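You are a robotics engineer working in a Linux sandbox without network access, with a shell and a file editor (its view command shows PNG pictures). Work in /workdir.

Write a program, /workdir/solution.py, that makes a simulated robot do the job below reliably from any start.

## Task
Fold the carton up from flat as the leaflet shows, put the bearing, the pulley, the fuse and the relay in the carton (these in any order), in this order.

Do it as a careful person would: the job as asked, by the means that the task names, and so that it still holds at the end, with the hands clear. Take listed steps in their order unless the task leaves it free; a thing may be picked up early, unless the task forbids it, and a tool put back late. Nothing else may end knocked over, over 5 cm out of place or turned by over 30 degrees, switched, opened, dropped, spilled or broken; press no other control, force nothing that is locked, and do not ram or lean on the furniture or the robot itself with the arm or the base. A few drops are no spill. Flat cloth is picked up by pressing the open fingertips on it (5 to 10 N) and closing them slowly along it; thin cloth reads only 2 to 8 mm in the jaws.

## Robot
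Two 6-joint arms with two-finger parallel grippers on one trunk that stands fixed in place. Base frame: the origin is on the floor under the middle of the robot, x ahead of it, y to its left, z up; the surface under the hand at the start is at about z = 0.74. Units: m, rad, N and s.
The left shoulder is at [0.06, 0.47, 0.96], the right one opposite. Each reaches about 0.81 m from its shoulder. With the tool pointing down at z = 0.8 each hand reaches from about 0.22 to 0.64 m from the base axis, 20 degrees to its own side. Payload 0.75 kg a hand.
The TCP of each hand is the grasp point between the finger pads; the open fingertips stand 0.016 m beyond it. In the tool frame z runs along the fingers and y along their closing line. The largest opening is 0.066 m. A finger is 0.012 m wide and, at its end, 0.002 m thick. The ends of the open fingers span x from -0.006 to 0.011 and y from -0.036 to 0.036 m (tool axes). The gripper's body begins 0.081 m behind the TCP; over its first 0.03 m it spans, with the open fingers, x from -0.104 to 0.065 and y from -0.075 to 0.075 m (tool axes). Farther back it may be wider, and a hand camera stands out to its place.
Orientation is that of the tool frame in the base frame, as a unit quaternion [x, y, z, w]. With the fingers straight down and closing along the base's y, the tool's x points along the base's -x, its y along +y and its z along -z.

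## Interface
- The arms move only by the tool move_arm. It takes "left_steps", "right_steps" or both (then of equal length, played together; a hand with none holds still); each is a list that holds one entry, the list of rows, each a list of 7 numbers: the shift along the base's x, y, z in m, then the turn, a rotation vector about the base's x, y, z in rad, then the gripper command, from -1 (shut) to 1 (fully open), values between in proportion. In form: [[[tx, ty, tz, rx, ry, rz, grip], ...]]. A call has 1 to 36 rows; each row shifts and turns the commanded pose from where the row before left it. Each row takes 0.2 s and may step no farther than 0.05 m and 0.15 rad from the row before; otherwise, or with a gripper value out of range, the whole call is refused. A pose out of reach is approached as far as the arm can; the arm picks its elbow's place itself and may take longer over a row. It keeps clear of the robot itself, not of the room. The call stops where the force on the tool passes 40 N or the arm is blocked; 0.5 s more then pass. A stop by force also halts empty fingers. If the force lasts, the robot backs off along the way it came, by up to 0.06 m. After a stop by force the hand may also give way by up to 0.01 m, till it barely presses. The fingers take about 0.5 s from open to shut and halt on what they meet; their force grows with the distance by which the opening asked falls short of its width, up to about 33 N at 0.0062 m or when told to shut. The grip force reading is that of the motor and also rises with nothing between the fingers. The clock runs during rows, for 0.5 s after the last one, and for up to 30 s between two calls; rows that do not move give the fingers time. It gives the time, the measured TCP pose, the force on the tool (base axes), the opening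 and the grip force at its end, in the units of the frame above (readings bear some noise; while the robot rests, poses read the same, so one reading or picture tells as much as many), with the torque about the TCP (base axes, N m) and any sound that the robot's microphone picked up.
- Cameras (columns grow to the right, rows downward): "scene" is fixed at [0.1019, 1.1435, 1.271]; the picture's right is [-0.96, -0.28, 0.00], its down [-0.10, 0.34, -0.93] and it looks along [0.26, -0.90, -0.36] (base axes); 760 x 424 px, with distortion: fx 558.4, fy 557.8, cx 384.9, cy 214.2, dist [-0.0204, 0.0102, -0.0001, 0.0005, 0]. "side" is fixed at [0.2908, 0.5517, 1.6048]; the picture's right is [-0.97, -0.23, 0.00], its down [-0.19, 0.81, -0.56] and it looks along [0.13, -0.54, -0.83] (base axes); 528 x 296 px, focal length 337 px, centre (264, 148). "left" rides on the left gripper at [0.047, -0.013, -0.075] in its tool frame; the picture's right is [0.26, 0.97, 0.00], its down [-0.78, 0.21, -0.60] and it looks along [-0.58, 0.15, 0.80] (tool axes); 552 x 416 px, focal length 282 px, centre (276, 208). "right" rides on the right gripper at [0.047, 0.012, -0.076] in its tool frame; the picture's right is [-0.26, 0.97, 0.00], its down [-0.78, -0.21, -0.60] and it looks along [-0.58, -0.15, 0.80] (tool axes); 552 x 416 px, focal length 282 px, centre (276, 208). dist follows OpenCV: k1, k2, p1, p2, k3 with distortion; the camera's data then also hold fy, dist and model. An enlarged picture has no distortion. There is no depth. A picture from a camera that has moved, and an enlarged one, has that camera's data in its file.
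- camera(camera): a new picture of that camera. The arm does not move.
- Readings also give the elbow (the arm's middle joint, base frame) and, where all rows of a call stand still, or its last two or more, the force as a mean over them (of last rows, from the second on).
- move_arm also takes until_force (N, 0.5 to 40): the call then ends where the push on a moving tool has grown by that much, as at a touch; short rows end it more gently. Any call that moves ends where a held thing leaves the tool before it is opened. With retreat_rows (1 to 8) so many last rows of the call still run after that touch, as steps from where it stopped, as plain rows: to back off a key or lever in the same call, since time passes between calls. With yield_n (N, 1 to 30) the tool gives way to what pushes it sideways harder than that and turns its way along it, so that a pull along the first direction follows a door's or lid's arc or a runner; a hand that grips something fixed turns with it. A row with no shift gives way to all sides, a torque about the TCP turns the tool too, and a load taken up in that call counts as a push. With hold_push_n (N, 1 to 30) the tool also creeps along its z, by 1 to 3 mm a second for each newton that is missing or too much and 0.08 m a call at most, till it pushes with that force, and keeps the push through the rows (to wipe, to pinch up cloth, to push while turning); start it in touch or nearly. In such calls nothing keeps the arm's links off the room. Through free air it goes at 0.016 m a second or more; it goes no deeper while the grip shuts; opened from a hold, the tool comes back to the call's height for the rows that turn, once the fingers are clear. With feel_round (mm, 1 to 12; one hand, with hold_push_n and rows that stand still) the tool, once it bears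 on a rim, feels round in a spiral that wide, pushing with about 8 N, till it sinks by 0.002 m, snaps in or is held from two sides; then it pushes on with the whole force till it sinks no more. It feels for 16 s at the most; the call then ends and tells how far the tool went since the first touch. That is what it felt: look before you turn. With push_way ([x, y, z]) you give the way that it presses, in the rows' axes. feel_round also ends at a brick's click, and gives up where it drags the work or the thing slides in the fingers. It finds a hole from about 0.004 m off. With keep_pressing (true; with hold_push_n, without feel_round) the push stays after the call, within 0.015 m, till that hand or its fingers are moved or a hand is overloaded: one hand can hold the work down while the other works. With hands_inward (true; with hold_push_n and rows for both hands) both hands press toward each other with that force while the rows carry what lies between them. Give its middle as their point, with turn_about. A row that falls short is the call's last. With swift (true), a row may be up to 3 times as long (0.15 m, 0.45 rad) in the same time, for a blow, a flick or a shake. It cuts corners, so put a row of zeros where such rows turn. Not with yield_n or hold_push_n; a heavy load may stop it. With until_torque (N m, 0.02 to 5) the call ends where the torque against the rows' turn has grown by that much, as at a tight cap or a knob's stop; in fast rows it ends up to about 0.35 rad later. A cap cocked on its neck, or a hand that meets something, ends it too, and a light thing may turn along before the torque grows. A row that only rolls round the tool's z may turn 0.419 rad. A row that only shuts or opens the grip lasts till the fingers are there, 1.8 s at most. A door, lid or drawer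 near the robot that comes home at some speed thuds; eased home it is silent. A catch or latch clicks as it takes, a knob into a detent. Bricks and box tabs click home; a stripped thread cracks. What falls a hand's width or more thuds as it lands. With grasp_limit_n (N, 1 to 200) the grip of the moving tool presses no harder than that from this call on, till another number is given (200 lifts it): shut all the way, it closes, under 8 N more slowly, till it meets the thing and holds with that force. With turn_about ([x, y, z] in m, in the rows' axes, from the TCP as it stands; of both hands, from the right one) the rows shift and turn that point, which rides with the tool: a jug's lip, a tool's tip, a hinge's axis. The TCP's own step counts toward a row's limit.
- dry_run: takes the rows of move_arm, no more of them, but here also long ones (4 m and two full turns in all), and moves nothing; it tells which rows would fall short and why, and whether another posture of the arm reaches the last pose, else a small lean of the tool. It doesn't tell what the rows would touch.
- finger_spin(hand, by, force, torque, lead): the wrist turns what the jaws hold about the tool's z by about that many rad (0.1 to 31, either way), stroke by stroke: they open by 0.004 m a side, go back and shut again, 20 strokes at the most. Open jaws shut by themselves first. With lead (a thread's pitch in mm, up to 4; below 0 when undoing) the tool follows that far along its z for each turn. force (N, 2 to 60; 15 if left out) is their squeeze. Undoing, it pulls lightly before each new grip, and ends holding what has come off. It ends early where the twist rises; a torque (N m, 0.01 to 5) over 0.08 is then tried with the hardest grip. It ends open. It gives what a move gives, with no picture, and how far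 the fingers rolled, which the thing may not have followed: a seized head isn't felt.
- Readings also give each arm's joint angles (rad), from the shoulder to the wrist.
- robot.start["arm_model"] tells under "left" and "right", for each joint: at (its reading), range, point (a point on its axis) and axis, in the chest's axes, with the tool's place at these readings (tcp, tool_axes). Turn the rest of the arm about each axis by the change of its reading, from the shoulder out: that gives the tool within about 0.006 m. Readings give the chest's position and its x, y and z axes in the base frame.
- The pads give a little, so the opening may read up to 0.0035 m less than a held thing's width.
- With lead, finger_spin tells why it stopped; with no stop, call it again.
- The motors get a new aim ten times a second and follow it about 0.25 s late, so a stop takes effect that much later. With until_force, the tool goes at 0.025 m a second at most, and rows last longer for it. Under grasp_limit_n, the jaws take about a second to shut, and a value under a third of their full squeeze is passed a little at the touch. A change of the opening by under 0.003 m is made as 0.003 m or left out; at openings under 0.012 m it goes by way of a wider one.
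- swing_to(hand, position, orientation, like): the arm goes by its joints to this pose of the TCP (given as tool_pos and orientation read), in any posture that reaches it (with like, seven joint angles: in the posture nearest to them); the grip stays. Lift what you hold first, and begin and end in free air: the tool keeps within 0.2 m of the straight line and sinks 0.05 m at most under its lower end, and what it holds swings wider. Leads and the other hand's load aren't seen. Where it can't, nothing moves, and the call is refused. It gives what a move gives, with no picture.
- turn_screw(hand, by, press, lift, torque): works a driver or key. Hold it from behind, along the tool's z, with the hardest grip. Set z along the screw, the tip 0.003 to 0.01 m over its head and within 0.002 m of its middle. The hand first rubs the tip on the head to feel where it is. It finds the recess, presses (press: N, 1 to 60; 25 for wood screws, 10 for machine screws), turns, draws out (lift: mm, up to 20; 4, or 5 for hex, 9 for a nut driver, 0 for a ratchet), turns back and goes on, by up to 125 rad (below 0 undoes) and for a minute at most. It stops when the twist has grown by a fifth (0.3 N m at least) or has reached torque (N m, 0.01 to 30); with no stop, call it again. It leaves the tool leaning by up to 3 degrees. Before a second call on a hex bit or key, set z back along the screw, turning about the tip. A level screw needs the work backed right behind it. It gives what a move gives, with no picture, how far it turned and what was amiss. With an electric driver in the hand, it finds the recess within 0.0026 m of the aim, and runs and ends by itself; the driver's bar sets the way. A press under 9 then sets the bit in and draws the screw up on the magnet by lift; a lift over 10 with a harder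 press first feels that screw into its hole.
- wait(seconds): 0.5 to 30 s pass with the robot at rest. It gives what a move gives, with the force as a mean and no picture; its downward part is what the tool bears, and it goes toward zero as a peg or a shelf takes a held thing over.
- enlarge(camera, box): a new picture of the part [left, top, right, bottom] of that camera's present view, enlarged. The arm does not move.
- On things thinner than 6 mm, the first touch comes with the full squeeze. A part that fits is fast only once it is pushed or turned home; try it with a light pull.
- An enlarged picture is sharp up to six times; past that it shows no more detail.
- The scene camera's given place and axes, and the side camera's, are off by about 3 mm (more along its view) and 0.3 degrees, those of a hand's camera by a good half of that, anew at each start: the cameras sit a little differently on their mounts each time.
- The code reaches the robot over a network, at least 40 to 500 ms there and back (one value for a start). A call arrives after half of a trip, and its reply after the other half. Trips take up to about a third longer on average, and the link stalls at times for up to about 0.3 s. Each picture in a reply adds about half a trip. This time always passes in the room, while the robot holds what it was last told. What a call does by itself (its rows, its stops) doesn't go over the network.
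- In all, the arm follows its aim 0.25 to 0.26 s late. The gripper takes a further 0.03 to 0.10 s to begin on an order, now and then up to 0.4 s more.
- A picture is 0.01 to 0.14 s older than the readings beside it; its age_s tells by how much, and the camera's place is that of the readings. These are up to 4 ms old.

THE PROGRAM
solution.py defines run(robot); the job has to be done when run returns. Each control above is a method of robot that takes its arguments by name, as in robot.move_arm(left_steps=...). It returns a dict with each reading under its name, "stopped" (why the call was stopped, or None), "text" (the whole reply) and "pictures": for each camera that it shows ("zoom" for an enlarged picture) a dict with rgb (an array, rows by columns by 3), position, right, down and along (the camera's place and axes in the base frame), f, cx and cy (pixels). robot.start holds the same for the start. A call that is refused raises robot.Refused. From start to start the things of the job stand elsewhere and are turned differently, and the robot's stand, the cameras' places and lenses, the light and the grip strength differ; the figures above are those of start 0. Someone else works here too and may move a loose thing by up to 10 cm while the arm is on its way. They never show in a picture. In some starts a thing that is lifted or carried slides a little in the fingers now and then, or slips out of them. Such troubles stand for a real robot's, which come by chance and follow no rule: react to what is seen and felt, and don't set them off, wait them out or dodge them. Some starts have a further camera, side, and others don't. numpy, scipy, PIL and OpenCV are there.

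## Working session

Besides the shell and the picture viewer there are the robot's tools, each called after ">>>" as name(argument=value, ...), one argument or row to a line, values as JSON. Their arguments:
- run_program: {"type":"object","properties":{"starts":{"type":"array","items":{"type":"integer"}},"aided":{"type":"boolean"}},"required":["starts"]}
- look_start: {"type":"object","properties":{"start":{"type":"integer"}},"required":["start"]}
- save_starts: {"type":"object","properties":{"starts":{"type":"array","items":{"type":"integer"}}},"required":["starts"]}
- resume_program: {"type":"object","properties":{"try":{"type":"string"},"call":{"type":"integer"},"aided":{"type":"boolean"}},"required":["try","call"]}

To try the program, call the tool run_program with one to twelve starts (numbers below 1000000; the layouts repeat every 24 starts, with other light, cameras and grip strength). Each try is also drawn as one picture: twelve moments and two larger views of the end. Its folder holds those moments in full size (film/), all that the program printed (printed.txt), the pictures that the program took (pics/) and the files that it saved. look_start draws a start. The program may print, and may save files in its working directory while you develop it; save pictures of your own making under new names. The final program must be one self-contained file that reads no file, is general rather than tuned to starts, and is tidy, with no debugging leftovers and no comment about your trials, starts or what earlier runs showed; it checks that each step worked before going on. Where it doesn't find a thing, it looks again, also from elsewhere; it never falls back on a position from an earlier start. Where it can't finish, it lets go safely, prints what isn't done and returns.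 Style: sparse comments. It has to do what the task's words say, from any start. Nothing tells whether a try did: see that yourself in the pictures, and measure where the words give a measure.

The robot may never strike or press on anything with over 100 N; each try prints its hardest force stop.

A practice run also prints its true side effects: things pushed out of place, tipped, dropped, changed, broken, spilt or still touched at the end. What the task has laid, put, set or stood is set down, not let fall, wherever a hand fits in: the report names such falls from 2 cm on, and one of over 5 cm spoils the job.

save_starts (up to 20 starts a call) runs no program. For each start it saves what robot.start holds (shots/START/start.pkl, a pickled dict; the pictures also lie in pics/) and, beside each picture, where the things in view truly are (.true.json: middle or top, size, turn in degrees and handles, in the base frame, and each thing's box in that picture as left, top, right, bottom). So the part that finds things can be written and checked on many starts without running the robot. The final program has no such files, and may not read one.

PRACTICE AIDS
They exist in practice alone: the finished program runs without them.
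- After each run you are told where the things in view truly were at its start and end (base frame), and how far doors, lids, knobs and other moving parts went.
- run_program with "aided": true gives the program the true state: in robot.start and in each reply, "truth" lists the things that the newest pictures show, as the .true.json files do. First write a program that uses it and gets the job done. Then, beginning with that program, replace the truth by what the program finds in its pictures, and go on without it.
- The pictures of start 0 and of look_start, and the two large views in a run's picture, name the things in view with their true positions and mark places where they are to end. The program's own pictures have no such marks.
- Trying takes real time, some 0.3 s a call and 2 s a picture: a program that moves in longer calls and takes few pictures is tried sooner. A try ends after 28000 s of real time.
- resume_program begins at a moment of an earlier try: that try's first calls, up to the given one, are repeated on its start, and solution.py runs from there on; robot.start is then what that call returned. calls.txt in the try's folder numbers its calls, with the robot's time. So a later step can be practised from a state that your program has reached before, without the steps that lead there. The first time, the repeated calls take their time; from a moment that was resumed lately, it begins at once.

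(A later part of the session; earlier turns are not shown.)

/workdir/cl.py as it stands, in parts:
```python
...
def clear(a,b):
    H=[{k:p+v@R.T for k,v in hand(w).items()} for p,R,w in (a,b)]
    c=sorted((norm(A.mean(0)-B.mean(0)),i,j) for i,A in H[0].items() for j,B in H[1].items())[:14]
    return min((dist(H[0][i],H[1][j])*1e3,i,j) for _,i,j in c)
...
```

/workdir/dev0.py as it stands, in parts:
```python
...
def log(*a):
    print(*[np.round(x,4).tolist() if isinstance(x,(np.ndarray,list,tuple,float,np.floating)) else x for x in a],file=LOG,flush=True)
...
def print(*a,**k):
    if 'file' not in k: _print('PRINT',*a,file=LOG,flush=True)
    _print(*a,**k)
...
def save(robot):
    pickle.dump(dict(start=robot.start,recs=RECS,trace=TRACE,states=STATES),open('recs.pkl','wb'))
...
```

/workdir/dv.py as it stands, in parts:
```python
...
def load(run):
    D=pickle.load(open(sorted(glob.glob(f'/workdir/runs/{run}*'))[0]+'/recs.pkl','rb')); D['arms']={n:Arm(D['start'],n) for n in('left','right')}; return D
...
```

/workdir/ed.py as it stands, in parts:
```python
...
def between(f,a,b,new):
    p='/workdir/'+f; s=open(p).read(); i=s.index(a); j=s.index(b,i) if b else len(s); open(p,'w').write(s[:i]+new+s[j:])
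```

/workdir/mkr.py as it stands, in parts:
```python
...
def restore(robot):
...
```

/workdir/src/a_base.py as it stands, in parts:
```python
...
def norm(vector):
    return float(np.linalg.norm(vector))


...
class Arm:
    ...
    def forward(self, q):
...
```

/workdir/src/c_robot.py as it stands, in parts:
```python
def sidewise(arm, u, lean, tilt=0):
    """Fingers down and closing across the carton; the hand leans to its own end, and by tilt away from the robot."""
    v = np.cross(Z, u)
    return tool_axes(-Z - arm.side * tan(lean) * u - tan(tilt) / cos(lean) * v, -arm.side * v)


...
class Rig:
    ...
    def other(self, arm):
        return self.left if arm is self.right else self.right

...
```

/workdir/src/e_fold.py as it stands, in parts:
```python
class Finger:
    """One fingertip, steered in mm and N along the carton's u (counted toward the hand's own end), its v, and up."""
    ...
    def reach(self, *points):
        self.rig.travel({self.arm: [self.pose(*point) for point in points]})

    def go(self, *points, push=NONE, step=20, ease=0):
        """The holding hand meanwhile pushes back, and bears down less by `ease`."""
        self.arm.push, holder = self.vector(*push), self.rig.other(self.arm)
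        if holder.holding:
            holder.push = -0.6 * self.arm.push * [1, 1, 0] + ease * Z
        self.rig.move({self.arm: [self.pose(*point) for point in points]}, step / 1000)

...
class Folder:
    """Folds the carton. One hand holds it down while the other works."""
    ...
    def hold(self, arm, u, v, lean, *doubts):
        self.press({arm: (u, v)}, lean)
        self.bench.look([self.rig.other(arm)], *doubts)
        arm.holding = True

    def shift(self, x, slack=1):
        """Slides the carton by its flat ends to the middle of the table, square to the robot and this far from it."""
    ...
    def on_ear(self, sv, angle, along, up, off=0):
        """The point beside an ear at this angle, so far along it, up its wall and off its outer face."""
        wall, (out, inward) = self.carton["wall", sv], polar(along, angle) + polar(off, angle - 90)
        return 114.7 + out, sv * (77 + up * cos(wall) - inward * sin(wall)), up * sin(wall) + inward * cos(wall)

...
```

```bash
cd /workdir; grep -n "" runs/084_start183/log.txt | sed -n '/raise the front/,/put the bearing/p' | cut -c1-190
```

```text
24:== 65 raise the front wall
25:68 look lr [495, 80] -14.2 z0.0 q0.98 n398 fw=0 rfe=-0 lfe=-0 | c=[499, 77] -15 
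26:68 look lr [495, 80] -14.2 z0.1 q0.98 n398 | c=[499, 77] -15 
27:  press l z5.4 v-47 F[-2, 2, 20] r0.45 r z4.2 v-43 F[2, 0, 15] r0.48 
28:STOP 74 stopped in row 3 (right hand): the force on the tool passed its limit at 40 N (the readings are from after the stop); the commanded pose is now the measured one
29:PRINT Trying to raise the front wall: stopped in row 3 (right hand): the force on the tool passed its limit at 40 N (the readings are from after the stop).
30:81 look lr [455, 9] -2.7 z0.2 q0.98 n361 fw=-0 rfe=-0 lfe=-1 | c=[458, 5] -3 
31:81 look lr [455, 9] -2.7 z0.2 q0.98 n361 | c=[458, 5] -3 
32:  press l z4.9 v-49 F[-6, 5, 18] r0.42 r z3.9 v-51 F[-3, -4, 17] r0.42 
33:89 look lr [447, -1] 0.2 z0.2 q0.97 n390 | c=[450, -5] 0 
34:  press l z4.1 v-103 F[-4, 5, 19] r0.39 
35:94 look r [448, -3] 0.2 z0.1 q0.98 n183 | c=[451, -6] 0 
36:94 look r [448, -3] 0.2 z0.1 q0.98 n183 rfe=-0 | c=[451, -6] 0 
37:  plant [195, -105, 0] ground -0.2 F 14
38:    [186, -100, 0] at [185, -106, 1] w66 [-3, -11, 5] 19 
39:    [181, -100, 27] at [166, -110, 28] w66 [-1, 1, -5] 16 
40:    [168, -100, 48] at [157, -112, 44] w66 [2, 0, -6] 13 
41:    [205, -100, 40] at [205, -103, 41] w66 [8, 6, -3] 15 
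42:100 lift_ear right -1  | 
43:102 look r [448, -3] 0.3 z0.2 q0.82 n156 rfe=-1 | c=[453, -5] 0 
44:  plant [192, -103, 0] ground -0.3 F 20
45:    [186, -100, 0] at [185, -103, 0] w66 [-8, -17, 6] 13 
46:    [181, -100, 27] at [180, -102, 27] w66 [-2, -11, -4] 14 rfe=22
47:    [168, -100, 48] at [170, -102, 45] w66 [-3, -11, 1] 13 rfe=38
48:    [205, -100, 40] at [204, -100, 38] w66 [7, 7, -4] 12 rfe=14
49:108 lift_ear right -1  | 
50:110 look r [448, -3] 0.3 z0.2 q0.84 n147 rfe=5 | c=[454, -5] 0 rfe=14
51:  plant [192, -103, 0] ground -0.3 F 17
52:    [186, -100, 0] at [174, -108, 1] w66 [-4, -5, 3] 10 rfe=19
53:    [181, -100, 27] at [166, -106, 28] w66 [0, -1, -7] 13 rfe=33
54:    [168, -100, 48] at [158, -109, 44] w66 [0, -1, -8] 11 rfe=45
55:    [205, -100, 40] at [203, -101, 41] w66 [7, 6, -5] 12 rfe=18
56:116 lift_ear right -1  | 
57:118 look r [448, -3] 0.4 z0.1 q0.80 n165 rfe=18 | c=[454, -5] 0 rfe=18
58:    [166, -105, 7] at [165, -105, 8] w66 [-5, -4, 5] 14 rfe=19
59:124 pull_wall right -1  | fw=17 rfe=24
60:127 look lr [455, -4] 2.4 z-0.1 q0.94 n383 fw=18 rfe=24 | c=[458, -8] 2 fw=17 rfe=24
61:    [171, -91, 2] at [170, -89, 5] w0 [0, -1, 8]  fw=13 rfe=0
62:    [163, -82, 31] at [164, -81, 31] w0 [0, 0, -6]  rfe=9
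63:130 flatten_ear right -1  | 
64:132 look r [455, -5] 2.0 z0.1 q0.93 n180 fw=10 rfe=16 | c=[458, -8] 2 fw=13 rfe=9
65:  press l z5.7 v47 F[-9, 7, 17] r0.52 
66:137 look r [459, -9] 1.7 z-0.1 q0.94 n160 | c=[462, -11] 1 
67:    [-40, -132, 5] at [-42, -133, 5] w66 [-6, -7, 4] 19 
68:    [-40, -125, 23] at [-44, -123, 25] w61 [-5, 1, -8] 13 fw=34
69:    [-40, -116, 34] at [-42, -116, 34] w54 [-6, 1, -10] 14 fw=43
70:    [-40, -105, 42] at [-40, -101, 44] w49 [-5, 1, -8] 13 fw=61
71:    [-40, -86, 48] at [-39, -84, 50] w46 [-14, -10, 1] 12 fw=79
72:    [-40, -71, 50] at [-39, -71, 50] w46 [-12, -8, 3] 12 fw=93
73:    [-40, -60, 46] at [-40, -56, 48] w46 [-12, -8, 7] 15 fw=113 row=-3
74:    [-40, -49, 41] at [-40, -47, 42] w46 [-6, -3, 6] 13 fw=126 row=0 rfe=0
75:    [-40, -43, 36] at [-36, -47, 28] w46 [-10, -8, 11] 15 fw=138 lfe=-6 rfe=-6
76:    [-40, -39, 32] at [-36, -44, 25] w46 [-10, -6, 21] 14 fw=145 lfe=-20 rfe=-22
77:    [-40, -36, 28] at [-36, -43, 23] w46 [-12, -10, 26] 12 fw=150 lfe=-36 rfe=-37
78:    [-40, -34, 25] at [-36, -40, 17] w45 [-6, -3, 23] 12 fw=159 lfe=-71 rfe=-71
79:    [-40, -100, 48] at [-43, -99, 49] w46 [8, 10, -6] 11 fw=87 lfe=-34 rfe=-34
80:151 overfold_wall right -1 -40  | 
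81:154 look lr [463, -8] 4.1 z0.7 q0.96 n432 fw=86 rfe=-34 lfe=-34 | c=[466, -12] 4 fw=87 lfe=-34 rfe=-34
82:== 154 raise the back wall
83:154 look lr [463, -8] 4.1 z0.7 q0.97 n432 bw=-0 rbe=-1 lbe=0 | c=[466, -12] 4 fw=87 lfe=-34 rfe=-34
84:154 look lr [463, -8] 4.1 z0.7 q0.96 n432 | c=[466, -12] 4 
85:  press l z4.6 v-48 F[-8, 7, 18] r0.42 r z3.8 v-49 F[-11, -6, 16] r0.43 
86:162 look lr [399, 1] 2.3 z0.4 q0.97 n337 | c=[403, -2] 2 
87:  press l z4.7 v6 F[-4, 4, 17] r0.41 r z4.0 v-6 F[0, -3, 20] r0.41 fw=86
88:170 look lr [389, -2] 0.7 z0.1 q0.98 n318 | c=[392, -4] 0 
89:  press l z4.7 v99 F[-8, 5, 18] r0.50 
90:175 look r [390, -2] 0.5 z0.0 q0.97 n135 | c=[393, -5] 0 
91:175 look r [390, -2] 0.5 z0.0 q0.98 n134 rbe=-1 | c=[393, -5] 0 fw=86 lfe=-34 rfe=-34
92:  plant [195, 97, 0] ground -0.6 F 15
93:    [186, 100, 0] at [186, 97, 1] w66 [-6, -12, 2] 23 
94:    [181, 100, 27] at [180, 100, 28] w66 [-1, -10, -4] 22 rbe=22
95:    [168, 100, 48] at [169, 100, 48] w66 [0, -7, 0] 19 rbe=41
96:    [205, 100, 40] at [205, 101, 40] w66 [13, 7, -4] 20 rbe=15
97:182 lift_ear right 1  | 
98:184 look r [390, -2] 0.6 z0.3 q0.81 n131 rbe=14 | c=[395, -6] 0 fw=86 lfe=-34 rbe=15 rfe=-34
99:    [166, 105, 7] at [166, 104, 8] w66 [-9, -4, 5] 19 rbe=19
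100:190 pull_wall right 1  | bw=25 rbe=25
101:193 look lr [387, -5] 0.2 z-0.1 q0.94 n306 bw=24 rbe=24 | c=[390, -8] 0 bw=25 fw=86 lfe=-34 rbe=25 rfe=-34
102:    [171, 91, 3] at [168, 92, 6] w0 [-6, -3, 6]  bw=18 rbe=0
103:    [163, 78, 31] at [161, 80, 33] w0 [10, 6, -6]  rbe=9
104:196 flatten_ear right 1  | 
105:198 look r [388, -6] 0.7 z-0.0 q0.98 n132 bw=18 rbe=8 | c=[391, -8] 0 bw=18 fw=86 lfe=-34 rbe=9 rfe=-34
106:  press r z5.2 v-35 F[-6, -9, 17] r0.50 fw=85
107:203 look l [390, 0] 0.5 z-0.2 q0.96 n159 | c=[393, -5] 0 
108:    [80, 129, 10] at [79, 132, 11] w66 [12, -7, -6] 18 bw=19
109:    [80, 125, 21] at [79, 124, 25] w64 [8, -3, -4] 17 bw=34
110:    [80, 116, 32] at [80, 116, 35] w56 [15, -5, -6] 17 bw=47
111:    [80, 105, 41] at [80, 106, 45] w50 [16, -6, -6] 19 bw=59
112:    [80, 86, 48] at [81, 86, 50] w45 [15, -4, -4] 15 bw=80
113:    [80, 71, 50] at [80, 69, 50] w45 [14, -5, -3] 23 bw=100
114:    [80, 60, 46] at [81, 60, 43] w45 [1, 3, 6] 23 bw=114 rbe=8
115:    [80, 49, 41] at [80, 48, 36] w45 [1, 1, 3] 8 bw=131 rbe=0
116:    [80, 43, 36] at [82, 45, 34] w46 [14, -9, 0] 13 bw=136 lbe=-3
117:    [80, 39, 32] at [82, 42, 31] w45 [11, -8, 8] 12 bw=141 lbe=-12 rbe=-12
118:    [80, 36, 28] at [82, 40, 27] w44 [3, 1, 24] 11 bw=147 lbe=-26 rbe=-27
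119:    [80, 34, 25] at [82, 37, 23] w44 [4, -3, 22] 12 bw=153 lbe=-50 rbe=-50
120:    [80, 100, 48] at [81, 101, 48] w45 [-11, 6, 2] 14 bw=86 lbe=-29
121:217 overfold_wall left 1 80  | 
122:220 look lr [389, -1] 1.3 z0.5 q0.97 n394 bw=85 rbe=-30 lbe=-28 | c=[392, -4] 1 bw=86 fw=85 lbe=-29 lfe=-34 rbe=-31 rfe=-34
123:== 220 fold the left front ear in
124:220 look lr [389, -1] 1.3 z0.5 q0.96 n394 lfe=-34 | c=[392, -4] 1 bw=86 fw=85 lbe=-29 lfe=-34 rbe=-31 rfe=-34
125:220 look lr [389, -1] 1.3 z0.5 q0.98 n394 | c=[392, -4] 1 
126:  press l z4.6 v13 F[-8, 8, 19] r0.41 r z4.0 v3 F[-7, -4, 19] r0.41 
127:229 look lr [420, -1] 0.5 z1.0 q0.93 n415 | c=[423, -4] 0 
128:  press r z4.6 v-59 F[-7, -8, 15] r0.46 bw=85 fw=82
129:233 look l [419, -1] 0.2 z0.4 q0.94 n211 fw=83 | c=[423, -4] 0 bw=85 fw=82 lbe=-29 lfe=-34 rbe=-31 rfe=-34
130:    [144, -36, 38] at [142, -37, 38] w0 [7, -6, -6] 15 fw=77 lfe=77
131:238 look lr [420, -1] 0.2 z1.1 q0.94 n391 lfe=70 | c=[423, -4] 0 bw=85 fw=77 lbe=-29 lfe=77 rbe=-31 rfe=-34
132:238 fold_ear left -1  | 
133:== 238 fold the left back ear in
134:238 look lr [420, -1] 0.2 z1.1 q0.93 n391 lbe=-28 | c=[423, -4] 0 bw=85 fw=77 lbe=-29 lfe=77 rbe=-31 rfe=-34
135:238 look lr [420, -1] 0.2 z1.1 q0.93 n391 | c=[423, -4] 0 
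136:  press r z4.4 v53 F[3, 1, 15] r0.51 
137:243 look l [421, 0] 0.2 z0.2 q0.94 n175 bw=85 | c=[424, -3] 0 bw=85 fw=77 lbe=-29 lfe=77 rbe=-31 rfe=-34
138:    [144, 36, 37] at [142, 36, 37] w0 [8, -7, -5] 14 bw=82 lbe=80
139:248 look lr [419, -1] 0.1 z0.8 q0.96 n362 lbe=83 | c=[423, -4] -1 bw=82 fw=77 lbe=80 lfe=77 rbe=-31 rfe=-34
140:248 fold_ear left 1  | 
141:== 248 fold the right front ear in
142:248 look lr [419, -1] 0.1 z0.7 q0.96 n363 rfe=-39 | c=[423, -4] -1 bw=82 fw=77 lbe=80 lfe=77 rbe=-31 rfe=-34
143:248 look lr [419, -1] 0.1 z0.7 q0.96 n363 | c=[423, -4] -1 
144:  press l z4.5 v-58 F[-7, 9, 16] r0.46 
145:252 look r [421, -3] -0.1 z0.6 q0.93 n144 fw=75 | c=[423, -5] 0 bw=82 fw=77 lbe=80 lfe=77 rbe=-31 rfe=-34
146:    [144, -42, 43] at [142, -42, 44] w0 [9, 8, -4] 15 fw=78 rfe=80
147:257 look lr [420, -3] 0.2 z0.6 q0.96 n349 rfe=85 | c=[424, -6] 0 bw=82 fw=78 lbe=80 lfe=77 rbe=-31 rfe=80
148:257 fold_ear right -1  | 
149:== 257 fold the right back ear in
150:257 look lr [420, -3] 0.2 z0.6 q0.96 n345 rbe=-30 | c=[424, -6] 0 bw=82 fw=78 lbe=80 lfe=77 rbe=-31 rfe=80
151:257 look lr [420, -3] 0.2 z0.6 q0.96 n345 | c=[424, -6] 0 
152:  press l z4.8 v52 F[-4, 5, 18] r0.52 
153:262 look r [422, -4] 0.1 z0.2 q0.94 n136 bw=81 | c=[424, -6] 0 bw=82 fw=78 lbe=80 lfe=77 rbe=-31 rfe=80
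154:    [144, 38, 39] at [144, 39, 39] w0 [11, 7, -4] 17 bw=79 rbe=80
155:267 look lr [420, -2] 0.4 z0.2 q0.97 n317 rbe=82 | c=[423, -5] 0 bw=79 fw=78 lbe=79 lfe=77 rbe=79 rfe=80
156:267 fold_ear right 1  | 
157:== 267 roll the left end over
158:267 look lr [420, -2] 0.4 z0.2 q0.96 n317 low=-1 lwt=8 liw=-7 | c=[423, -5] 0 bw=79 fw=78 lbe=79 lfe=77 rbe=79 rfe=80
159:267 look lr [420, -2] 0.3 z0.2 q0.96 n317 | c=[423, -5] 0 
160:  press r z4.3 v-3 F[-4, -3, 17] r0.49 
161:272 look l [421, 0] 0.5 z-0.0 q0.99 n148 | c=[424, -4] 0 
162:272 look l [421, 0] 0.5 z0.0 q0.99 n148 low=-2 lwt=9 liw=-6 | c=[424, -4] 0 bw=79 fw=78 lbe=79 lfe=77 rbe=79 rfe=80
163:  plant [245, -6, 0] ground 0.9 F 17
164:    [238, 0, 0] at [236, -3, 0] w66 [-11, 13, 10] 19 
165:    [234, 0, 25] at [232, -1, 24] w66 [-2, 7, -6] 17 liw=8 low=4 lwt=8
166:    [228, 0, 39] at [227, -2, 37] w66 [0, 8, -4] 17 liw=13 low=5 lwt=14
167:    [217, 0, 52] at [215, -2, 46] w66 [1, 5, -4] 16 liw=14 low=13 lwt=18
168:    [197, 0, 57] at [193, -2, 56] w66 [-7, 10, 3] 17 low=18 lwt=32
169:    [258, 0, 38] at [258, 1, 37] w66 [8, -4, -4] 17 low=3 lwt=11 liw=0
170:280 lift_flap left  | 
171:282 look l [422, 0] 0.3 z0.1 q0.98 n159 low=2 lwt=13 liw=0 | c=[425, -4] -1 bw=79 fw=78 lbe=79 lfe=77 low=3 lwt=11 rbe=79 rfe=80
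172:282 look l [422, 0] 0.1 z0.1 q0.98 n158 low=3 lwt=13 liw=-2 | c=[425, -4] -1 bw=79 fw=78 lbe=79 lfe=77 low=3 lwt=11 rbe=79 rfe=80
173:    [178, 0, 6] at [177, 1, 5] w66 [-6, 4, 3] 17 liw=4 low=13 lwt=18
174:    [162, 0, 25] at [162, 2, 26] w66 [1, 2, -9] 18 low=32 lwt=14 liw=0
175:    [147, 0, 42] at [146, 2, 43] w66 [2, 1, -8] 19 lbe=81 lfe=80 low=56 lwt=12
176:    [127, 0, 50] at [124, 0, 53] w66 [-6, 7, 3] 16 lbe=88 lfe=88 low=82
177:    [210, 0, 75] at [210, 0, 74] w66 [8, -4, -5] 16 lbe=80 lfe=77 low=38
178:288 raise_end left  | 
179:290 look l [422, 0] 0.1 z0.1 q0.94 n131 low=36 lwt=83 liw=12 | c=[425, -4] -1 bw=79 fw=78 lbe=80 lfe=77 low=38 lwt=12 rbe=79 rfe=80
180:    [85, -76, 43] at [86, -77, 45] w0 [-13, 12, 11] 15 fw=92 lfe=88 low=34
181:    [85, -100, 43] at [84, -99, 43] w0 [6, -7, -5] 19 fw=87 lfe=82
182:293 push_wall left -1  | 
183:    [85, 76, 43] at [89, 82, 46] w0 [16, -9, -4] 18 bw=92 lbe=88 low=33 rfe=79
184:    [85, 100, 43] at [84, 101, 43] w0 [-12, 8, 1] 16 bw=86 lbe=80
185:296 push_wall left 1  | 
186:    [100, 0, 86] at [102, 0, 87] w66 [-6, 6, 3] 16 bw=82 fw=83 lbe=90 lfe=90 liw=6 low=90 lwt=22
187:    [79, 0, 70] at [81, 3, 72] w54 [-6, 7, 6] 18 lbe=106 lfe=108 liw=10 low=92 lwt=58
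188:    [77, 0, 53] at [79, 4, 54] w51 [-4, 6, 8] 16 bw=83 lbe=97 lfe=96 liw=32 low=91 lwt=71
189:    [75, 0, 35] at [74, -3, 32] w48 [-6, 5, 3] 17 bw=86 fw=86 lbe=90 lfe=90 liw=31 low=89 lwt=98
190:    [87, 0, 16] at [83, -1, 17] w36 [-6, 5, 4] 17 liw=51
191:    rock [110, 19] lean 8 w9.9 [9, -9, -2] liw=113 low=90 lwt=66
192:  TXT 304 heard: click, click
193:    rock [111, 18] lean -4 w8.4 [-10, 11, 9] liw=101 lwt=80
194:    rock [112, 18] lean -8 w9.2 [-10, 13, 8] liw=100
195:    rock [110, 16] lean -8 w33.4 [-6, 6, 1] bw=87 fw=87 liw=99
196:    rock [109, 18] lean 0 w33.4 [10, -10, -5] 
197:307 roll_end left  | 
198:310 look lr [420, -3] 0.7 z-0.3 q0.89 n383 low=86 lwt=75 liw=95 | c=[425, -7] 0 bw=87 fw=87 lbe=90 lfe=90 liw=99 low=90 lwt=80 rbe=79 rfe=79
199:  seat [-111, -3, 60] [-2, -1, 23] bw=88 fw=88 liw=87 lwt=92
200:    [113, 0, 80] at [112, 1, 81] w0 [4, -4, -4]  
201:316 seat_end left  | 
202:== 316 roll the right end over
203:319 look lr [420, -2] 0.8 z-0.2 q0.89 n381 row=1 rwt=0 riw=-4 | c=[425, -6] 0 bw=88 fw=88 lbe=90 lfe=90 liw=87 low=90 lwt=92 rbe=79 rfe=79
204:319 look lr [420, -2] 0.8 z-0.1 q0.90 n379 | c=[425, -6] 0 
205:  press l z4.6 v-2 F[-6, 8, 17] r0.50 
206:324 look r [421, -6] 0.9 z0.1 q0.88 n177 | c=[426, -8] 0 
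207:324 look r [422, -6] 0.9 z0.2 q0.90 n177 row=-1 rwt=8 riw=-6 | c=[426, -8] 0 bw=88 fw=88 lbe=90 lfe=90 liw=87 low=90 lwt=92 rbe=79 rfe=79
208:  plant [248, -6, 0] ground -0.7 F 20
209:    [238, 0, 0] at [239, -4, 0] w66 [-11, -14, 8] 20 
210:    [234, 0, 26] at [234, -1, 23] w66 [-2, -11, -5] 14 riw=9 row=3 rwt=9
211:    [228, 0, 39] at [229, -2, 35] w66 [-1, -10, -4] 14 riw=14 row=4 rwt=14
212:    [217, 0, 52] at [214, -5, 46] w66 [1, -4, -5] 12 row=13 rwt=20
213:    [197, 0, 57] at [191, -5, 55] w66 [-6, -7, 1] 11 riw=12 row=18 rwt=37
214:    [258, 0, 38] at [257, -1, 37] w66 [8, 3, -2] 13 row=3 rwt=15 riw=0
215:333 lift_flap right  | 
216:335 look r [422, -6] 1.0 z0.4 q0.74 n168 row=10 rwt=11 riw=-9 | c=[429, -9] 0 bw=88 fw=88 lbe=90 lfe=90 liw=87 low=90 lwt=92 rbe=79 rfe=79 row=3 rwt=15
217:335 look r [422, -6] 1.0 z0.4 q0.76 n169 row=10 rwt=8 riw=-6 | c=[429, -9] 0 bw=88 fw=88 lbe=90 lfe=90 liw=87 low=90 lwt=92 rbe=79 rfe=79 row=3 rwt=15
218:    [178, 0, 6] at [179, 0, 8] w66 [-6, -5, 4] 12 riw=4 row=11 rwt=23
219:    [162, 0, 25] at [164, 2, 26] w66 [1, -2, -11] 11 rbe=80 rfe=80 row=30 rwt=18 riw=0
220:    [147, 0, 42] at [146, 2, 43] w66 [1, -2, -10] 14 rbe=86 rfe=86 row=57 rwt=16
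221:    [127, 0, 50] at [124, 0, 52] w66 [-5, -7, 2] 13 rbe=89 rfe=89 row=83
222:    [210, 0, 75] at [212, 1, 76] w66 [8, 3, -5] 12 bw=87 fw=87 row=38
223:341 raise_end right  | 
224:343 look r [422, -6] 0.9 z0.4 q0.91 n173 row=35 rwt=89 riw=17 | c=[428, -8] 0 bw=87 fw=88 lbe=90 lfe=90 liw=87 low=90 lwt=92 rbe=89 rfe=89 row=37 rwt=16
225:    [100, 0, 86] at [100, 1, 85] w66 [-8, -8, 3] 11 bw=88 rbe=90 rfe=90 riw=7 row=90 rwt=30
226:    [79, 0, 70] at [80, 3, 71] w55 [-6, -6, 5] 13 riw=10 rwt=65
227:    [77, 0, 53] at [79, 1, 50] w49 [-5, -4, 4] 11 rwt=97
228:    [75, 0, 35] at [73, -3, 34] w49 [-7, -5, 5] 12 riw=26 rwt=100
229:    [87, 0, 16] at [84, -3, 17] w34 [-8, -6, 4] 12 riw=50
230:    rock [111, 18] lean 8 w9.7 [12, 9, -1] riw=111 rwt=68
231:  TXT 351 heard: click, click
232:    rock [112, 17] lean -3 w8.4 [-9, -10, 11] riw=100 rwt=80
233:    rock [112, 17] lean -7 w9.2 [-11, -12, 10] rwt=81
234:    rock [111, 14] lean -8 w33.4 [-8, -7, 1] riw=98
235:    rock [109, 16] lean 0 w33.4 [10, 10, -5] 
236:354 roll_end right  | 
237:357 look lr [423, -2] 1.4 z-0.6 q0.94 n470 row=83 rwt=78 riw=95 | c=[428, -5] 1 bw=88 fw=88 lbe=90 lfe=90 liw=87 low=90 lwt=92 rbe=90 rfe=90 riw=98 row=90 rwt=81
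238:  seat [113, -5, 60] [-7, -5, 24] bw=89 fw=89 riw=87 rwt=92
239:    [113, 0, 80] at [113, -2, 82] w0 [1, 0, -5]  rwt=93
240:363 seat_end right  | 
241:== 363 put the bearing in the carton
```

```bash
cd /workdir; cat y8.py; cat ed.py; cat > y9.py <<'EOF'
def fold_ear(self, arm, sv, last, push, dwell, up=33):
    rig, look, carton, wall, ear = self.rig, self.bench.look, self.carton, ("wall", sv), ("ear", arm.side, sv)
    doubt = [{ear: angle} for angle in (-35, -10, 0, 80)]
    look(rig.arms, doubt)
    self.shift(self.station, 2)
    self.hold(rig.other(arm), 47, sv * 55, 23, between(wall, 70, 100))
    finger = Finger(self, arm, sidewise(arm, carton.u, 15))
    finger.reach(self.on_ear(sv, -57, 52, 33, 12))
    angles = *range(-42, 100, 20), *range(110, 171, 10)
    finger.go(*[self.on_ear(sv, angle, 52, 33, 12) for angle in angles], step=15)
    log('   full', angles_full())
    for a in last:
        finger.go(self.on_ear(sv, a, 52, 33, 12), push=(0, sv*push, 0), step=15)
        log('   full', angles_full())
    for _ in range(dwell):
        finger.go(self.on_ear(sv, last[-1], 52, 33, 12), push=(0, sv*push, 0), step=15)
    finger.go(*[self.on_ear(sv, angle, 52, 33, 12) for angle in (150,130,110,90,70)], step=15)
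    log('   full', angles_full())
    carton.state[ear] = 80
    look(rig.arms, doubt)
    carton.state[ear] = 80
angles_full=lambda: angles(True)
def run(robot):
    VERBOSE[0]=2
    b,k=restore(robot); f=Folder(b); r=b.rig
    try:
        fold_ear(f,r.left,-1,[],0,0)
        fold_ear(f,r.left,1,[176,182],0,0)
        fold_ear(f,r.right,-1,[170,176],4,0)
        fold_ear(f,r.right,1,[170],0,2)
    finally: save(robot)
EOF
python3 mkr.py 084_start183 220 y9.py
```

```text
def run(robot):
    b,k=restore(robot); VERBOSE[0]=2; F=Folder(b)
    def weak(s,arm):
        finger = Finger(s, arm, endwise(arm, s.carton.u, 14), 66, (1, 0))
        def edge(angle):
            outer = min(angle / 3, 6); out, up = polar(61, outer) + polar(59, outer + angle); return 118 + out, 0, up
        finger.plant(244, 0); finger.go(*[edge(0)] * 2, push=(-10, 0, -2))
        for angles, force in ((2, 5, 8, 12, 16), 11.5), ((20, 24, 28), 13), ((33, 38, 44), 12):
            finger.go(*map(edge,angles), push=(-force * cos(angles[1] + 3), 0, -force * sin(angles[1] + 3)), step=5)
        finger.go((258, 0, 38)); log('weak lift',angles_())
    angles_=lambda:globals()['angles'](True)
    Folder.lift_flap=weak
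    rep=Folder.repeat
    def repeat(s,action,arm,doubt,done,complaint):
        if 'slips' in complaint:
            if s.carton['outer',arm.side]<15: action()
            return
        rep(s,action,arm,doubt,done,complaint)
    Folder.repeat=repeat
    try:
        for st in F.steps()[-2:]: b.insist(*st,tries=2)
        b.withdraw()
    finally: save(robot)
def sub(f,old,new,n=1):
    p='/workdir/'+f; s=open(p).read(); assert s.count(old)>=1,('missing',old[:60]); assert n==0 or s.count(old)==n,(s.count(old),old[:60]); open(p,'w').write(s.replace(old,new))
def between(f,a,b,new):
    p='/workdir/'+f; s=open(p).read(); i=s.index(a); j=s.index(b,i) if b else len(s); open(p,'w').write(s[:i]+new+s[j:])
runs/084_start183
217 389.5 s move_arm
218 393.3 s move_arm
219 393.5 s camera
220 393.9 s camera
221 397.8 s move_arm
222 399.1 s move_arm
223 400.1 s move_arm
```

>>> resume_program(
  try="084_start183",
  call=220,
  aided=true,
)

```text
start 183: the program ran to its end; ended at 512 s after 61 calls; force stops 1, the hardest at 40 N; side effects: none; picture: runs/085_start183/film.png
truly, at the start (base frame, m): carton middle [0.499, 0.077, 0.741], turned 75.0 degrees; bearing middle [0.62, 0.459, 0.75], turned -21.0 degrees; carton inside top [0.495, 0.078, 0.743], turned 75.0 degrees; pulley middle [0.442, 0.319, 0.755], turned -48.0 degrees; fuse middle [0.479, -0.253, 0.754], turned 83.0 degrees; relay middle [0.698, -0.187, 0.756], turned -131.0 degrees; carton right back ear middle [0.436, 0.248, 0.741], turned to 0.0 degrees (shut 90.0, open 0.0); carton right wall top middle [0.545, 0.251, 0.741], turned to 0.0 degrees (shut 90.0, open 0.0); carton right outer wall middle [0.536, 0.219, 0.741], turned to 0.0 degrees (shut 90.0, open 0.0);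 carton right inner wall middle [0.553, 0.281, 0.741], turned to 0.0 degrees (shut 90.0, open 0.0); carton back wall middle [0.397, 0.103, 0.741], turned to 0.0 degrees (shut 90.0, open 0.0); carton left back ear middle [0.36, -0.041, 0.741], turned to 0.0 degrees (shut 90.0, open 0.0); carton right front ear middle [0.638, 0.195, 0.741], turned to 0.0 degrees (shut 90.0, open 0.0); carton left wall top middle [0.453, -0.097, 0.741], turned to 0.0 degrees (shut 90.0, open 0.0); carton left inner wall middle [0.445, -0.128, 0.741], turned to 0.0 degrees (shut 90.0, open 0.0); carton left outer wall middle [0.461, -0.066, 0.741], turned to 0.0 degrees (shut 90.0, open 0.0)
truly, at the end (base frame, m): carton middle [0.422, -0.003, 0.741], turned 91.0 degrees; bearing middle [0.62, 0.459, 0.75], turned -21.0 degrees; carton inside top [0.418, -0.003, 0.743], turned 91.0 degrees; pulley middle [0.437, 0.422, 0.755], turned -48.0 degrees; fuse middle [0.477, -0.429, 0.754], turned 83.0 degrees; relay middle [0.698, -0.187, 0.756], turned -131.0 degrees; carton right inner wall middle [0.419, 0.209, 0.742], turned to -0.0 degrees (shut 90.0, open 0.0); carton left inner wall middle [0.425, -0.214, 0.742], turned to 1.0 degrees (shut 90.0, open 0.0); carton right wall top middle [0.419, 0.177, 0.742], turned to 0.6 degrees (shut 90.0, open 0.0); carton left wall top middle [0.425, -0.183, 0.742], turned to 0.6 degrees (shut 90.0, open 0.0); carton right outer wall middle [0.42, 0.145, 0.742], turned to 0.0 degrees (shut 90.0, open 0.0); carton left outer wall middle [0.424, -0.15, 0.742], turned to 0.0 degrees (shut 90.0, open 0.0); carton left back ear middle [0.375, -0.125, 0.775], turned to 78.7 degrees (shut 90.0, open 0.0); carton right back ear middle [0.372, 0.116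, 0.775], turned to 82.4 degrees (shut 90.0, open 0.0); carton right front ear middle [0.467, 0.111, 0.775], turned to 92.6 degrees (shut 90.0, open 0.0); carton left front ear middle [0.471, -0.116, 0.775], turned to 92.3 degrees (shut 90.0, open 0.0)
truly, parts that move: carton right back ear turns from 90 (shut) to 0 (open) degrees: 0 at the start, -71.2 to 160 on the way, 82.4 at the end; carton right wall top turns from 90 (shut) to 0 (open) degrees: 0 at the start, 0 to 1.5 on the way, 0.6 at the end; carton right outer wall turns from 90 (shut) to 0 (open) degrees: 0 at the start, -0.2 to 1.8 on the way, 0 at the end; carton right inner wall turns from 90 (shut) to 0 (open) degrees: 0 at the start, 0 to 0 on the way, -0 at the end; carton back wall turns from 90 (shut) to 0 (open) degrees: 0 at the start, -0.2 to 159.3 on the way, 79.2 at the end; carton left back ear turns from 90 (shut) to 0 (open) degrees: 0 at the start, -71.2 to 142.6 on the way, 78.7 at the end; carton right front ear turns from 90 (shut) to 0 (open) degrees: 0 at the start, -49.9 to 172 on the way, 92.6 at the end; carton left wall top turns from 90 (shut) to 0 (open) degrees: 0 at the start, -0.5 to 1.1 on the way, 0.6 at the end
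```

```bash
cd /workdir; cat runs/085*/log.txt | cut -c1-170
```

```text
3 look lr [389, -1] 1.3 z0.7 q0.97 n384 lfe=-34 | c=[392, -4] 1 lbe=-29 lfe=-34 rbe=-31 rfe=-34
3 look lr [389, -1] 1.3 z0.7 q0.97 n384 | c=[392, -4] 1 
  press l z4.9 v12 F[-4, 4, 14] r0.41 r z4.2 v3 F[-6, -4, 17] r0.41 
11 look lr [416, -1] 2.0 z0.8 q0.94 n399 | c=[419, -4] 1 
  press r z4.6 v-57 F[-3, -4, 17] r0.45 bw=85 fw=82
16 look l [416, 1] 1.5 z0.5 q0.95 n211 fw=81 | c=[420, -3] 1 bw=85 fw=82 lbe=-29 lfe=-34 rbe=-31 rfe=-34
    [66, -62, 36] at [66, -60, 37] w0 [7, -7, -5] 18 fw=79 lfe=160
   full bw=85 fw=79 lbe=-29 lfe=160 rbe=-31 rfe=-34
    [144, -38, 40] at [143, -37, 40] w0 [7, -6, -6] 16 fw=78 lfe=83
   full bw=85 fw=78 lbe=-29 lfe=83 rbe=-31 rfe=-34
22 look lr [415, 0] 1.7 z0.9 q0.95 n391 lfe=78 | c=[419, -3] 1 bw=85 fw=78 lbe=-29 lfe=83 rbe=-31 rfe=-34
22 look lr [415, 0] 1.7 z0.9 q0.95 n393 lbe=-28 | c=[419, -3] 1 bw=85 fw=78 lbe=-29 lfe=83 rbe=-31 rfe=-34
22 look lr [415, 0] 1.7 z0.9 q0.95 n393 | c=[419, -3] 1 
  press r z4.1 v50 F[-9, -9, 17] r0.51 
27 look l [417, 2] 1.7 z0.3 q0.93 n181 bw=84 | c=[421, -2] 1 bw=85 fw=78 lbe=-29 lfe=83 rbe=-31 rfe=-34
    [66, 60, 35] at [66, 61, 37] w0 [-10, 7, 3] 18 bw=82 lbe=163 lfe=82
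   full bw=82 fw=78 lbe=163 lfe=82 rbe=-31 rfe=-34
    [64, 65, 34] at [63, 65, 37] w0 [-9, 8, 3] 18 lbe=168
   full bw=82 fw=78 lbe=168 lfe=82 rbe=-31 rfe=-34
    [62, 70, 34] at [61, 70, 38] w0 [-12, 12, 6] 15 lbe=172
   full bw=82 fw=78 lbe=172 lfe=82 rbe=-31 rfe=-34
    [144, 36, 37] at [143, 36, 38] w0 [10, -7, -5] 17 lbe=93
   full bw=82 fw=78 lbe=93 lfe=82 rbe=-31 rfe=-34
35 look lr [418, 2] 1.4 z0.8 q0.95 n353 lbe=92 | c=[422, -2] 1 bw=82 fw=78 lbe=93 lfe=82 rbe=-31 rfe=-34
35 look lr [418, 2] 1.4 z0.7 q0.93 n354 rfe=-39 | c=[422, -2] 1 bw=82 fw=78 lbe=93 lfe=82 rbe=-31 rfe=-34
35 look lr [418, 2] 1.4 z0.7 q0.94 n353 | c=[422, -2] 1 
  press l z4.4 v-55 F[-1, 3, 18] r0.45 
40 look r [421, 0] 0.9 z0.3 q0.87 n144 fw=91 | c=[422, -2] 1 bw=82 fw=78 lbe=93 lfe=82 rbe=-31 rfe=-34
    [66, -56, 33] at [79, -40, 33] w0 [11, 4, -5] 18 fw=84 rfe=140
   full bw=82 fw=84 lbe=93 lfe=82 rbe=-31 rfe=140
    [66, -56, 33] at [79, -42, 33] w0 [10, -1, -4] 16 fw=82 rfe=142
   full bw=82 fw=82 lbe=93 lfe=82 rbe=-31 rfe=142
    [64, -61, 33] at [79, -46, 34] w0 [11, -2, -3] 17 fw=80 rfe=143
   full bw=82 fw=80 lbe=93 lfe=82 rbe=-31 rfe=143
    [144, -32, 33] at [143, -31, 33] w0 [8, 7, -5] 15 fw=79 rfe=79
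   full bw=82 fw=79 lbe=93 lfe=82 rbe=-31 rfe=79
48 look lr [418, 1] 1.4 z0.7 q0.92 n342 rfe=66 | c=[421, -2] 1 bw=82 fw=79 lbe=93 lfe=82 rbe=-31 rfe=79
48 look lr [418, 1] 1.4 z0.7 q0.90 n341 rbe=-30 | c=[421, -2] 1 bw=82 fw=79 lbe=93 lfe=82 rbe=-31 rfe=79
48 look lr [418, 1] 1.4 z0.7 q0.89 n341 | c=[421, -2] 1 
  press l z4.9 v54 F[-9, 10, 16] r0.51 
52 look r [419, 0] 1.1 z0.4 q0.88 n130 bw=82 | c=[422, -2] 1 bw=82 fw=79 lbe=93 lfe=82 rbe=-31 rfe=79
    [66, 61, 36] at [65, 61, 38] w0 [-11, -10, 3] 16 bw=81 rbe=163
   full bw=81 fw=79 lbe=93 lfe=82 rbe=163 rfe=79
    [66, 61, 36] at [65, 61, 38] w0 [-12, -9, 4] 15 
   full bw=81 fw=79 lbe=93 lfe=82 rbe=163 rfe=79
    [66, 61, 36] at [65, 62, 38] w0 [-11, -9, 3] 15 
    [66, 61, 36] at [65, 62, 38] w0 [-10, -9, 3] 15 
    [144, 37, 39] at [145, 38, 39] w0 [11, 9, -5] 16 bw=80 rbe=92
   full bw=80 fw=79 lbe=93 lfe=82 rbe=92 rfe=79
61 look lr [419, 0] 1.5 z0.3 q0.90 n304 rbe=92 | c=[422, -3] 1 bw=80 fw=79 lbe=93 lfe=82 rbe=92 rfe=79
```

```bash
cd /workdir; ls runs/085_start183/film; sed -n '38,50p' runs/085_start183/calls.txt; tail -25 runs/085_start183/calls.txt | head -14; python3 - <<'EOF'
import pickle,numpy as np
np.set_printoptions(precision=3,suppress=True,linewidth=200)
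D=pickle.load(open('runs/085_start183/recs.pkl','rb'))
for t in D['trace']:
    if 38<=t[9]<=46 or 17<=t[9]<=19: print(t[9],t[0],'%.1f'%t[1],'cmd',t[2][0],'aim',t[3],'q',t[4],'F',t[8][:3])
print(np.array(D['start']['arm_model']['right']['range']))
EOF
```

```text
00_0s.png
01_24s.png
02_49s.png
03_74s.png
04_97s.png
05_127s.png
06_168s.png
07_214s.png
08_269s.png
09_335s.png
10_414s.png
11_512s.png
38 62.0 s move_arm
39 62.9 s move_arm
40 63.9 s move_arm
41 64.9 s move_arm
42 67.1 s move_arm
43 68.4 s move_arm
44 70.5 s move_arm
45 70.8 s camera
46 73.7 s move_arm
47 73.9 s camera
48 77.1 s move_arm
49 77.3 s camera
50 81.2 s move_arm
257 465.2 s move_arm
258 466.1 s move_arm
259 467.7 s move_arm
260 467.9 s camera
261 471.3 s move_arm
262 476.5 s move_arm
263 477.4 s move_arm
264 478.4 s move_arm
265 481.1 s move_arm
266 484.5 s move_arm
267 484.7 s camera
268 485.1 s camera
269 490.3 s move_arm
270 491.6 s move_arm
17 left 420.2 cmd [0.285 0.124 0.786] aim [ 0.927  0.419  2.052  0.316  0.457 -0.945] q [ 0.929  0.415  2.057  0.322  0.458 -0.945] F [ 1.3 -1.1  4.2]
17 right 420.2 cmd [ 0.362 -0.061  0.753] aim [ 0.829  0.697  1.635  0.517  0.577 -1.118] q [ 0.828  0.696  1.636  0.52   0.584 -1.114] F [-1.4 -3.3 18.7]
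18 left 425.4 cmd [0.36  0.055 0.814] aim [ 0.888  0.615  1.618  0.228  0.693 -0.871] q [ 0.883  0.614  1.616  0.232  0.695 -0.87 ] F [ 6.8 -7.4 -4.7]
18 right 425.4 cmd [ 0.362 -0.061  0.753] aim [ 0.829  0.697  1.635  0.517  0.577 -1.118] q [ 0.828  0.696  1.636  0.52   0.584 -1.114] F [-1.4 -2.9 17.9]
19 left 428.2 cmd [0.384 0.137 0.814] aim [ 0.727  0.503  1.815  0.294  0.645 -1.093] q [ 0.726  0.506  1.809  0.293  0.649 -1.09 ] F [ 6.9 -6.5 -5.6]
19 right 428.2 cmd [ 0.362 -0.061  0.753] aim [ 0.829  0.697  1.635  0.517  0.577 -1.118] q [ 0.828  0.696  1.637  0.52   0.584 -1.114] F [-1.3 -2.7 16.6]
38 left 466.1 cmd [0.361 0.052 0.753] aim [ 0.853  0.702  1.626  0.487  0.543 -1.159] q [ 0.849  0.702  1.632  0.493  0.544 -1.161] F [-0.8  3.4 18.3]
38 right 466.1 cmd [ 0.427 -0.259  0.896] aim [ 0.328  0.273  1.899  0.545  0.905 -1.544] q [ 0.336  0.264  1.901  0.537  0.907 -1.525] F [ 5.5  3.1 -3.4]
39 left 467.7 cmd [0.361 0.052 0.753] aim [ 0.853  0.705  1.626  0.49   0.54  -1.161] q [ 0.851  0.702  1.631  0.484  0.543 -1.153] F [-4.1  6.5 16.2]
39 right 467.7 cmd [ 0.427 -0.26   0.896] aim [ 0.327  0.272  1.9    0.545  0.905 -1.545] q [ 0.334  0.264  1.901  0.539  0.909 -1.531] F [ 4.3  1.3 -1.7]
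41 left 471.3 cmd [0.361 0.052 0.753] aim [ 0.853  0.705  1.626  0.49   0.54  -1.161] q [ 0.851  0.702  1.63   0.483  0.544 -1.153] F [-4.5  5.8 17. ]
41 right 471.3 cmd [ 0.301 -0.136  0.794] aim [ 0.86   0.41   2.021  0.345  0.552 -0.977] q [ 0.862  0.406  2.025  0.351  0.548 -0.981] F [1.2 1.  4.7]
42 left 476.5 cmd [0.361 0.052 0.753] aim [ 0.853  0.705  1.626  0.49   0.54  -1.161] q [ 0.851  0.703  1.629  0.483  0.545 -1.155] F [-5.1  7.2 16.2]
42 right 476.5 cmd [ 0.375 -0.066  0.809] aim [ 0.839  0.643  1.574  0.265  0.76  -0.896] q [ 0.798  0.643  1.574  0.264  0.762 -0.892] F [11.1  3.9 -5. ]
43 left 477.4 cmd [0.368 0.054 0.754] aim [ 0.853  0.705  1.626  0.49   0.54  -1.161] q [ 0.85   0.702  1.629  0.487  0.546 -1.168] F [-4.3  5.4 14.8]
43 right 477.4 cmd [ 0.365 -0.062  0.807] aim [ 0.839  0.643  1.574  0.265  0.76  -0.896] q [ 0.802  0.639  1.581  0.265  0.758 -0.882] F [ 9.6 -1.  -3.6]
44 left 478.4 cmd [0.368 0.054 0.754] aim [ 0.853  0.705  1.626  0.49   0.54  -1.161] q [ 0.85   0.703  1.629  0.486  0.547 -1.17 ] F [-4.7  5.  15.9]
44 right 478.4 cmd [ 0.36  -0.06   0.807] aim [ 0.851  0.638  1.584  0.264  0.753 -0.885] q [ 0.806  0.633  1.59   0.265  0.76  -0.867] F [10.6 -1.8 -2.9]
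45 left 481.1 cmd [0.361 0.052 0.753] aim [ 0.853  0.705  1.626  0.49   0.54  -1.161] q [ 0.851  0.702  1.629  0.482  0.544 -1.149] F [-2.6  4.9 14.8]
45 right 481.1 cmd [ 0.401 -0.146  0.806] aim [ 0.676  0.552  1.752  0.327  0.713 -1.117] q [ 0.676  0.554  1.748  0.327  0.711 -1.113] F [ 8.1  6.8 -5. ]
46 left 484.5 cmd [0.425 0.258 0.894] aim [ 0.347  0.263  1.918  0.524  0.86  -1.603] q [ 0.337  0.254  1.927  0.527  0.867 -1.613] F [ 4.6 -1.9 -3.1]
46 right 484.5 cmd [ 0.428 -0.261  0.896] aim [ 0.324  0.274  1.897  0.544  0.907 -1.548] q [ 0.323  0.276  1.909  0.546  0.893 -1.549] F [ 8.7  3.5 -3.5]
[[-3.054  3.054]
 [-1.815  1.222]
 [ 0.     0.   ]
 [ 0.035  3.107]
 [-3.054  3.054]
 [-1.833  2.199]
 [-3.054  3.054]]
```

```bash
cd /workdir; cat cl.py; cat mid.py; python3 cl.py 085 2>&1 | tail -30
```

```text
from dv import *
from scipy.optimize import nnls
def box(x,y,z): return np.array(list(itertools.product(x,y,z)))/1000
def hand(w):
    h=w*500; P={}
    for s in SIDES: P['fing%d'%s]=np.r_[box((-1,9),(s*h,s*(h+2)),[16]),box((-30,28),(s*(h+3),s*(h+33)),[-56,-74])]
    P['rail']=box((-30,30),(-75,75),(-74,-100))
    P['body']=box((-32,32),(-32,32),(-100,-200))
    P['lump']=box((-21,21),(-22,22),(-28,0))@turn(np.radians(25)*Y).T+[-0.0825,0,-0.101]
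    P['mount']=box((-75,-30),(-16,16),(-115,-135))
    P['cam']=box((38,62),(-24,24),(-69,-92))
    return P
def dist(A,B):
    Dm=(A[:,None]-B[None]).reshape(-1,3); w,_=nnls(np.vstack([Dm.T*100,np.ones(len(Dm))*100]),np.r_[0,0,0,100]); return norm(w@Dm/w.sum())
def clear(a,b):
    H=[{k:p+v@R.T for k,v in hand(w).items()} for p,R,w in (a,b)]
    c=sorted((norm(A.mean(0)-B.mean(0)),i,j) for i,A in H[0].items() for j,B in H[1].items())[:14]
    return min((dist(H[0][i],H[1][j])*1e3,i,j) for _,i,j in c)
if __name__=='__main__':
  for run in sys.argv[2:]:
    D=load(run); A=D['arms']
    for h in A: A[h].offset=[r['off'] for r in D['recs'] if r['h']==h][-1]
    L=open(sorted(glob.glob(f'runs/{run}*'))[0]+'/log.txt').read().split('\n'); stops=[int(l.split()[1]) for l in L if l.startswith('STOP') and '40 N' in l]
    steps=[(int(l.split()[1]),' '.join(l.split()[2:])) for l in L if l.startswith('==')]
    T=D['trace']; out=[]
    for l,r in zip(T[::2],T[1::2]):
        P=[(*A[t[0]].forward(t[4]+A[t[0]].offset)[:2],t[10]) for t in (l,r)]
        if norm(P[0][0]-P[1][0])>0.3: continue
        d=clear(*P)
        if d[0]<float(sys.argv[1]) or l[9] in stops: out.append((l[9],d))
    print('##',run); last=None
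    for n,d in out:
        st=[s for c,s in steps if c<n][-1]
        if st!=last: print('\n ',st,end=': '); last=st
        print(f"{n}{'!' if n in stops else ''}:{d[0]:.0f}{d[1][:2]}/{d[2][:2]}",end=' ')
    print()
# usage: mid.py RUN stepcall call body.py : like mkr, but the arms' commands are those after `call`
import sys,glob,pickle,numpy as np,subprocess
run,step,call,body=sys.argv[1],sys.argv[2],int(sys.argv[3]),sys.argv[4]
D=pickle.load(open(sorted(glob.glob(f'runs/{run}*'))[0]+'/recs.pkl','rb'))
T={t[0]:dict(command=[t[2][0].tolist(),t[2][1].tolist()],aim=t[3].tolist(),heading=t[5].tolist(),bias=t[6].tolist(),width=float(t[10]),push=t[7].tolist()) for t in D['trace'] if t[9]==call}
S={k:float(v) for k,v in [r for r in D['recs'] if r['n']>call][0]['state'].items()}
open('y_m.py','w').write(f'''
def restore_mid(robot):
    b,k=restore(robot); b.carton.state={S!r}
    for a in b.rig.arms:
        s={T!r}[a.name]; a.command=tuple(map(np.array,s['command'])); a.aim,a.heading,a.bias=(np.array(s[x]) for x in ('aim','heading','bias')); a.width=s['width']; a.push=np.array(s['push'])
        off,a.offset=a.offset,np.zeros(6); a.load=a.inverse(*a.command,a.aim)-a.inverse(*a.command_for(a.aim),a.aim); a.offset=off
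    return b,k
'''+open(body).read())
subprocess.run(['python3','mkr.py',run,step,'y_m.py'],stdout=subprocess.DEVNULL)
```

```bash
cd /workdir; python3 cl.py 25 085 2>&1 | tail -30; python3 - <<'EOF'
from cl import *
D=load('085'); A=D['arms']
for h in A: A[h].offset=[r['off'] for r in D['recs'] if r['h']==h][-1]
T=D['trace']
for l,r in zip(T[::2],T[1::2]):
    P=[(*A[t[0]].forward(t[4]+A[t[0]].offset)[:2],t[10]) for t in (l,r)]
    Q=[(*A[t[0]].forward(t[3]+A[t[0]].offset)[:2],t[10]) for t in (l,r)]
    if norm(P[0][0]-P[1][0])<0.17: print(l[9],'at %.1f %s/%s'%clear(*P),'aim %.1f %s/%s'%clear(*Q),(P[0][0]*1e3).round(),(P[1][0]*1e3).round())
EOF
```

```text
## 085
Traceback (most recent call last):
  File "/workdir/cl.py", line 33, in <module>
    st=[s for c,s in steps if c<n][-1]
       ~~~~~~~~~~~~~~~~~~~~~~~~~~~^^^^
IndexError: list index out of range
18 at 0.0 lump/lump aim 0.0 lump/lump [354.  67. 795.] [361. -54. 760.]
29 at 0.0 lump/lump aim 0.0 lump/lump [476.  71. 795.] [466. -49. 760.]
30 at 0.0 lump/lump aim 0.0 lump/lump [481.  68. 796.] [466. -49. 760.]
31 at 0.0 lump/lump aim 0.0 lump/lump [486.  66. 796.] [467. -49. 760.]
42 at 0.0 lump/lump aim 0.0 lump/lump [362.  53. 760.] [382. -81. 790.]
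43 at 0.0 lump/lump aim 0.0 lump/lump [362.  53. 760.] [380. -80. 790.]
44 at 0.0 lump/lump aim 0.0 lump/lump [362.  53. 760.] [376. -81. 791.]
54 at 0.0 lump/lump aim 0.0 lump/lump [469.  55. 761.] [482. -65. 796.]
55 at 0.0 lump/lump aim 0.0 lump/lump [469.  55. 761.] [482. -65. 796.]
56 at 0.0 lump/lump aim 0.0 lump/lump [469.  55. 761.] [482. -65. 796.]
57 at 0.0 lump/lump aim 0.0 lump/lump [469.  55. 761.] [482. -65. 796.]
```

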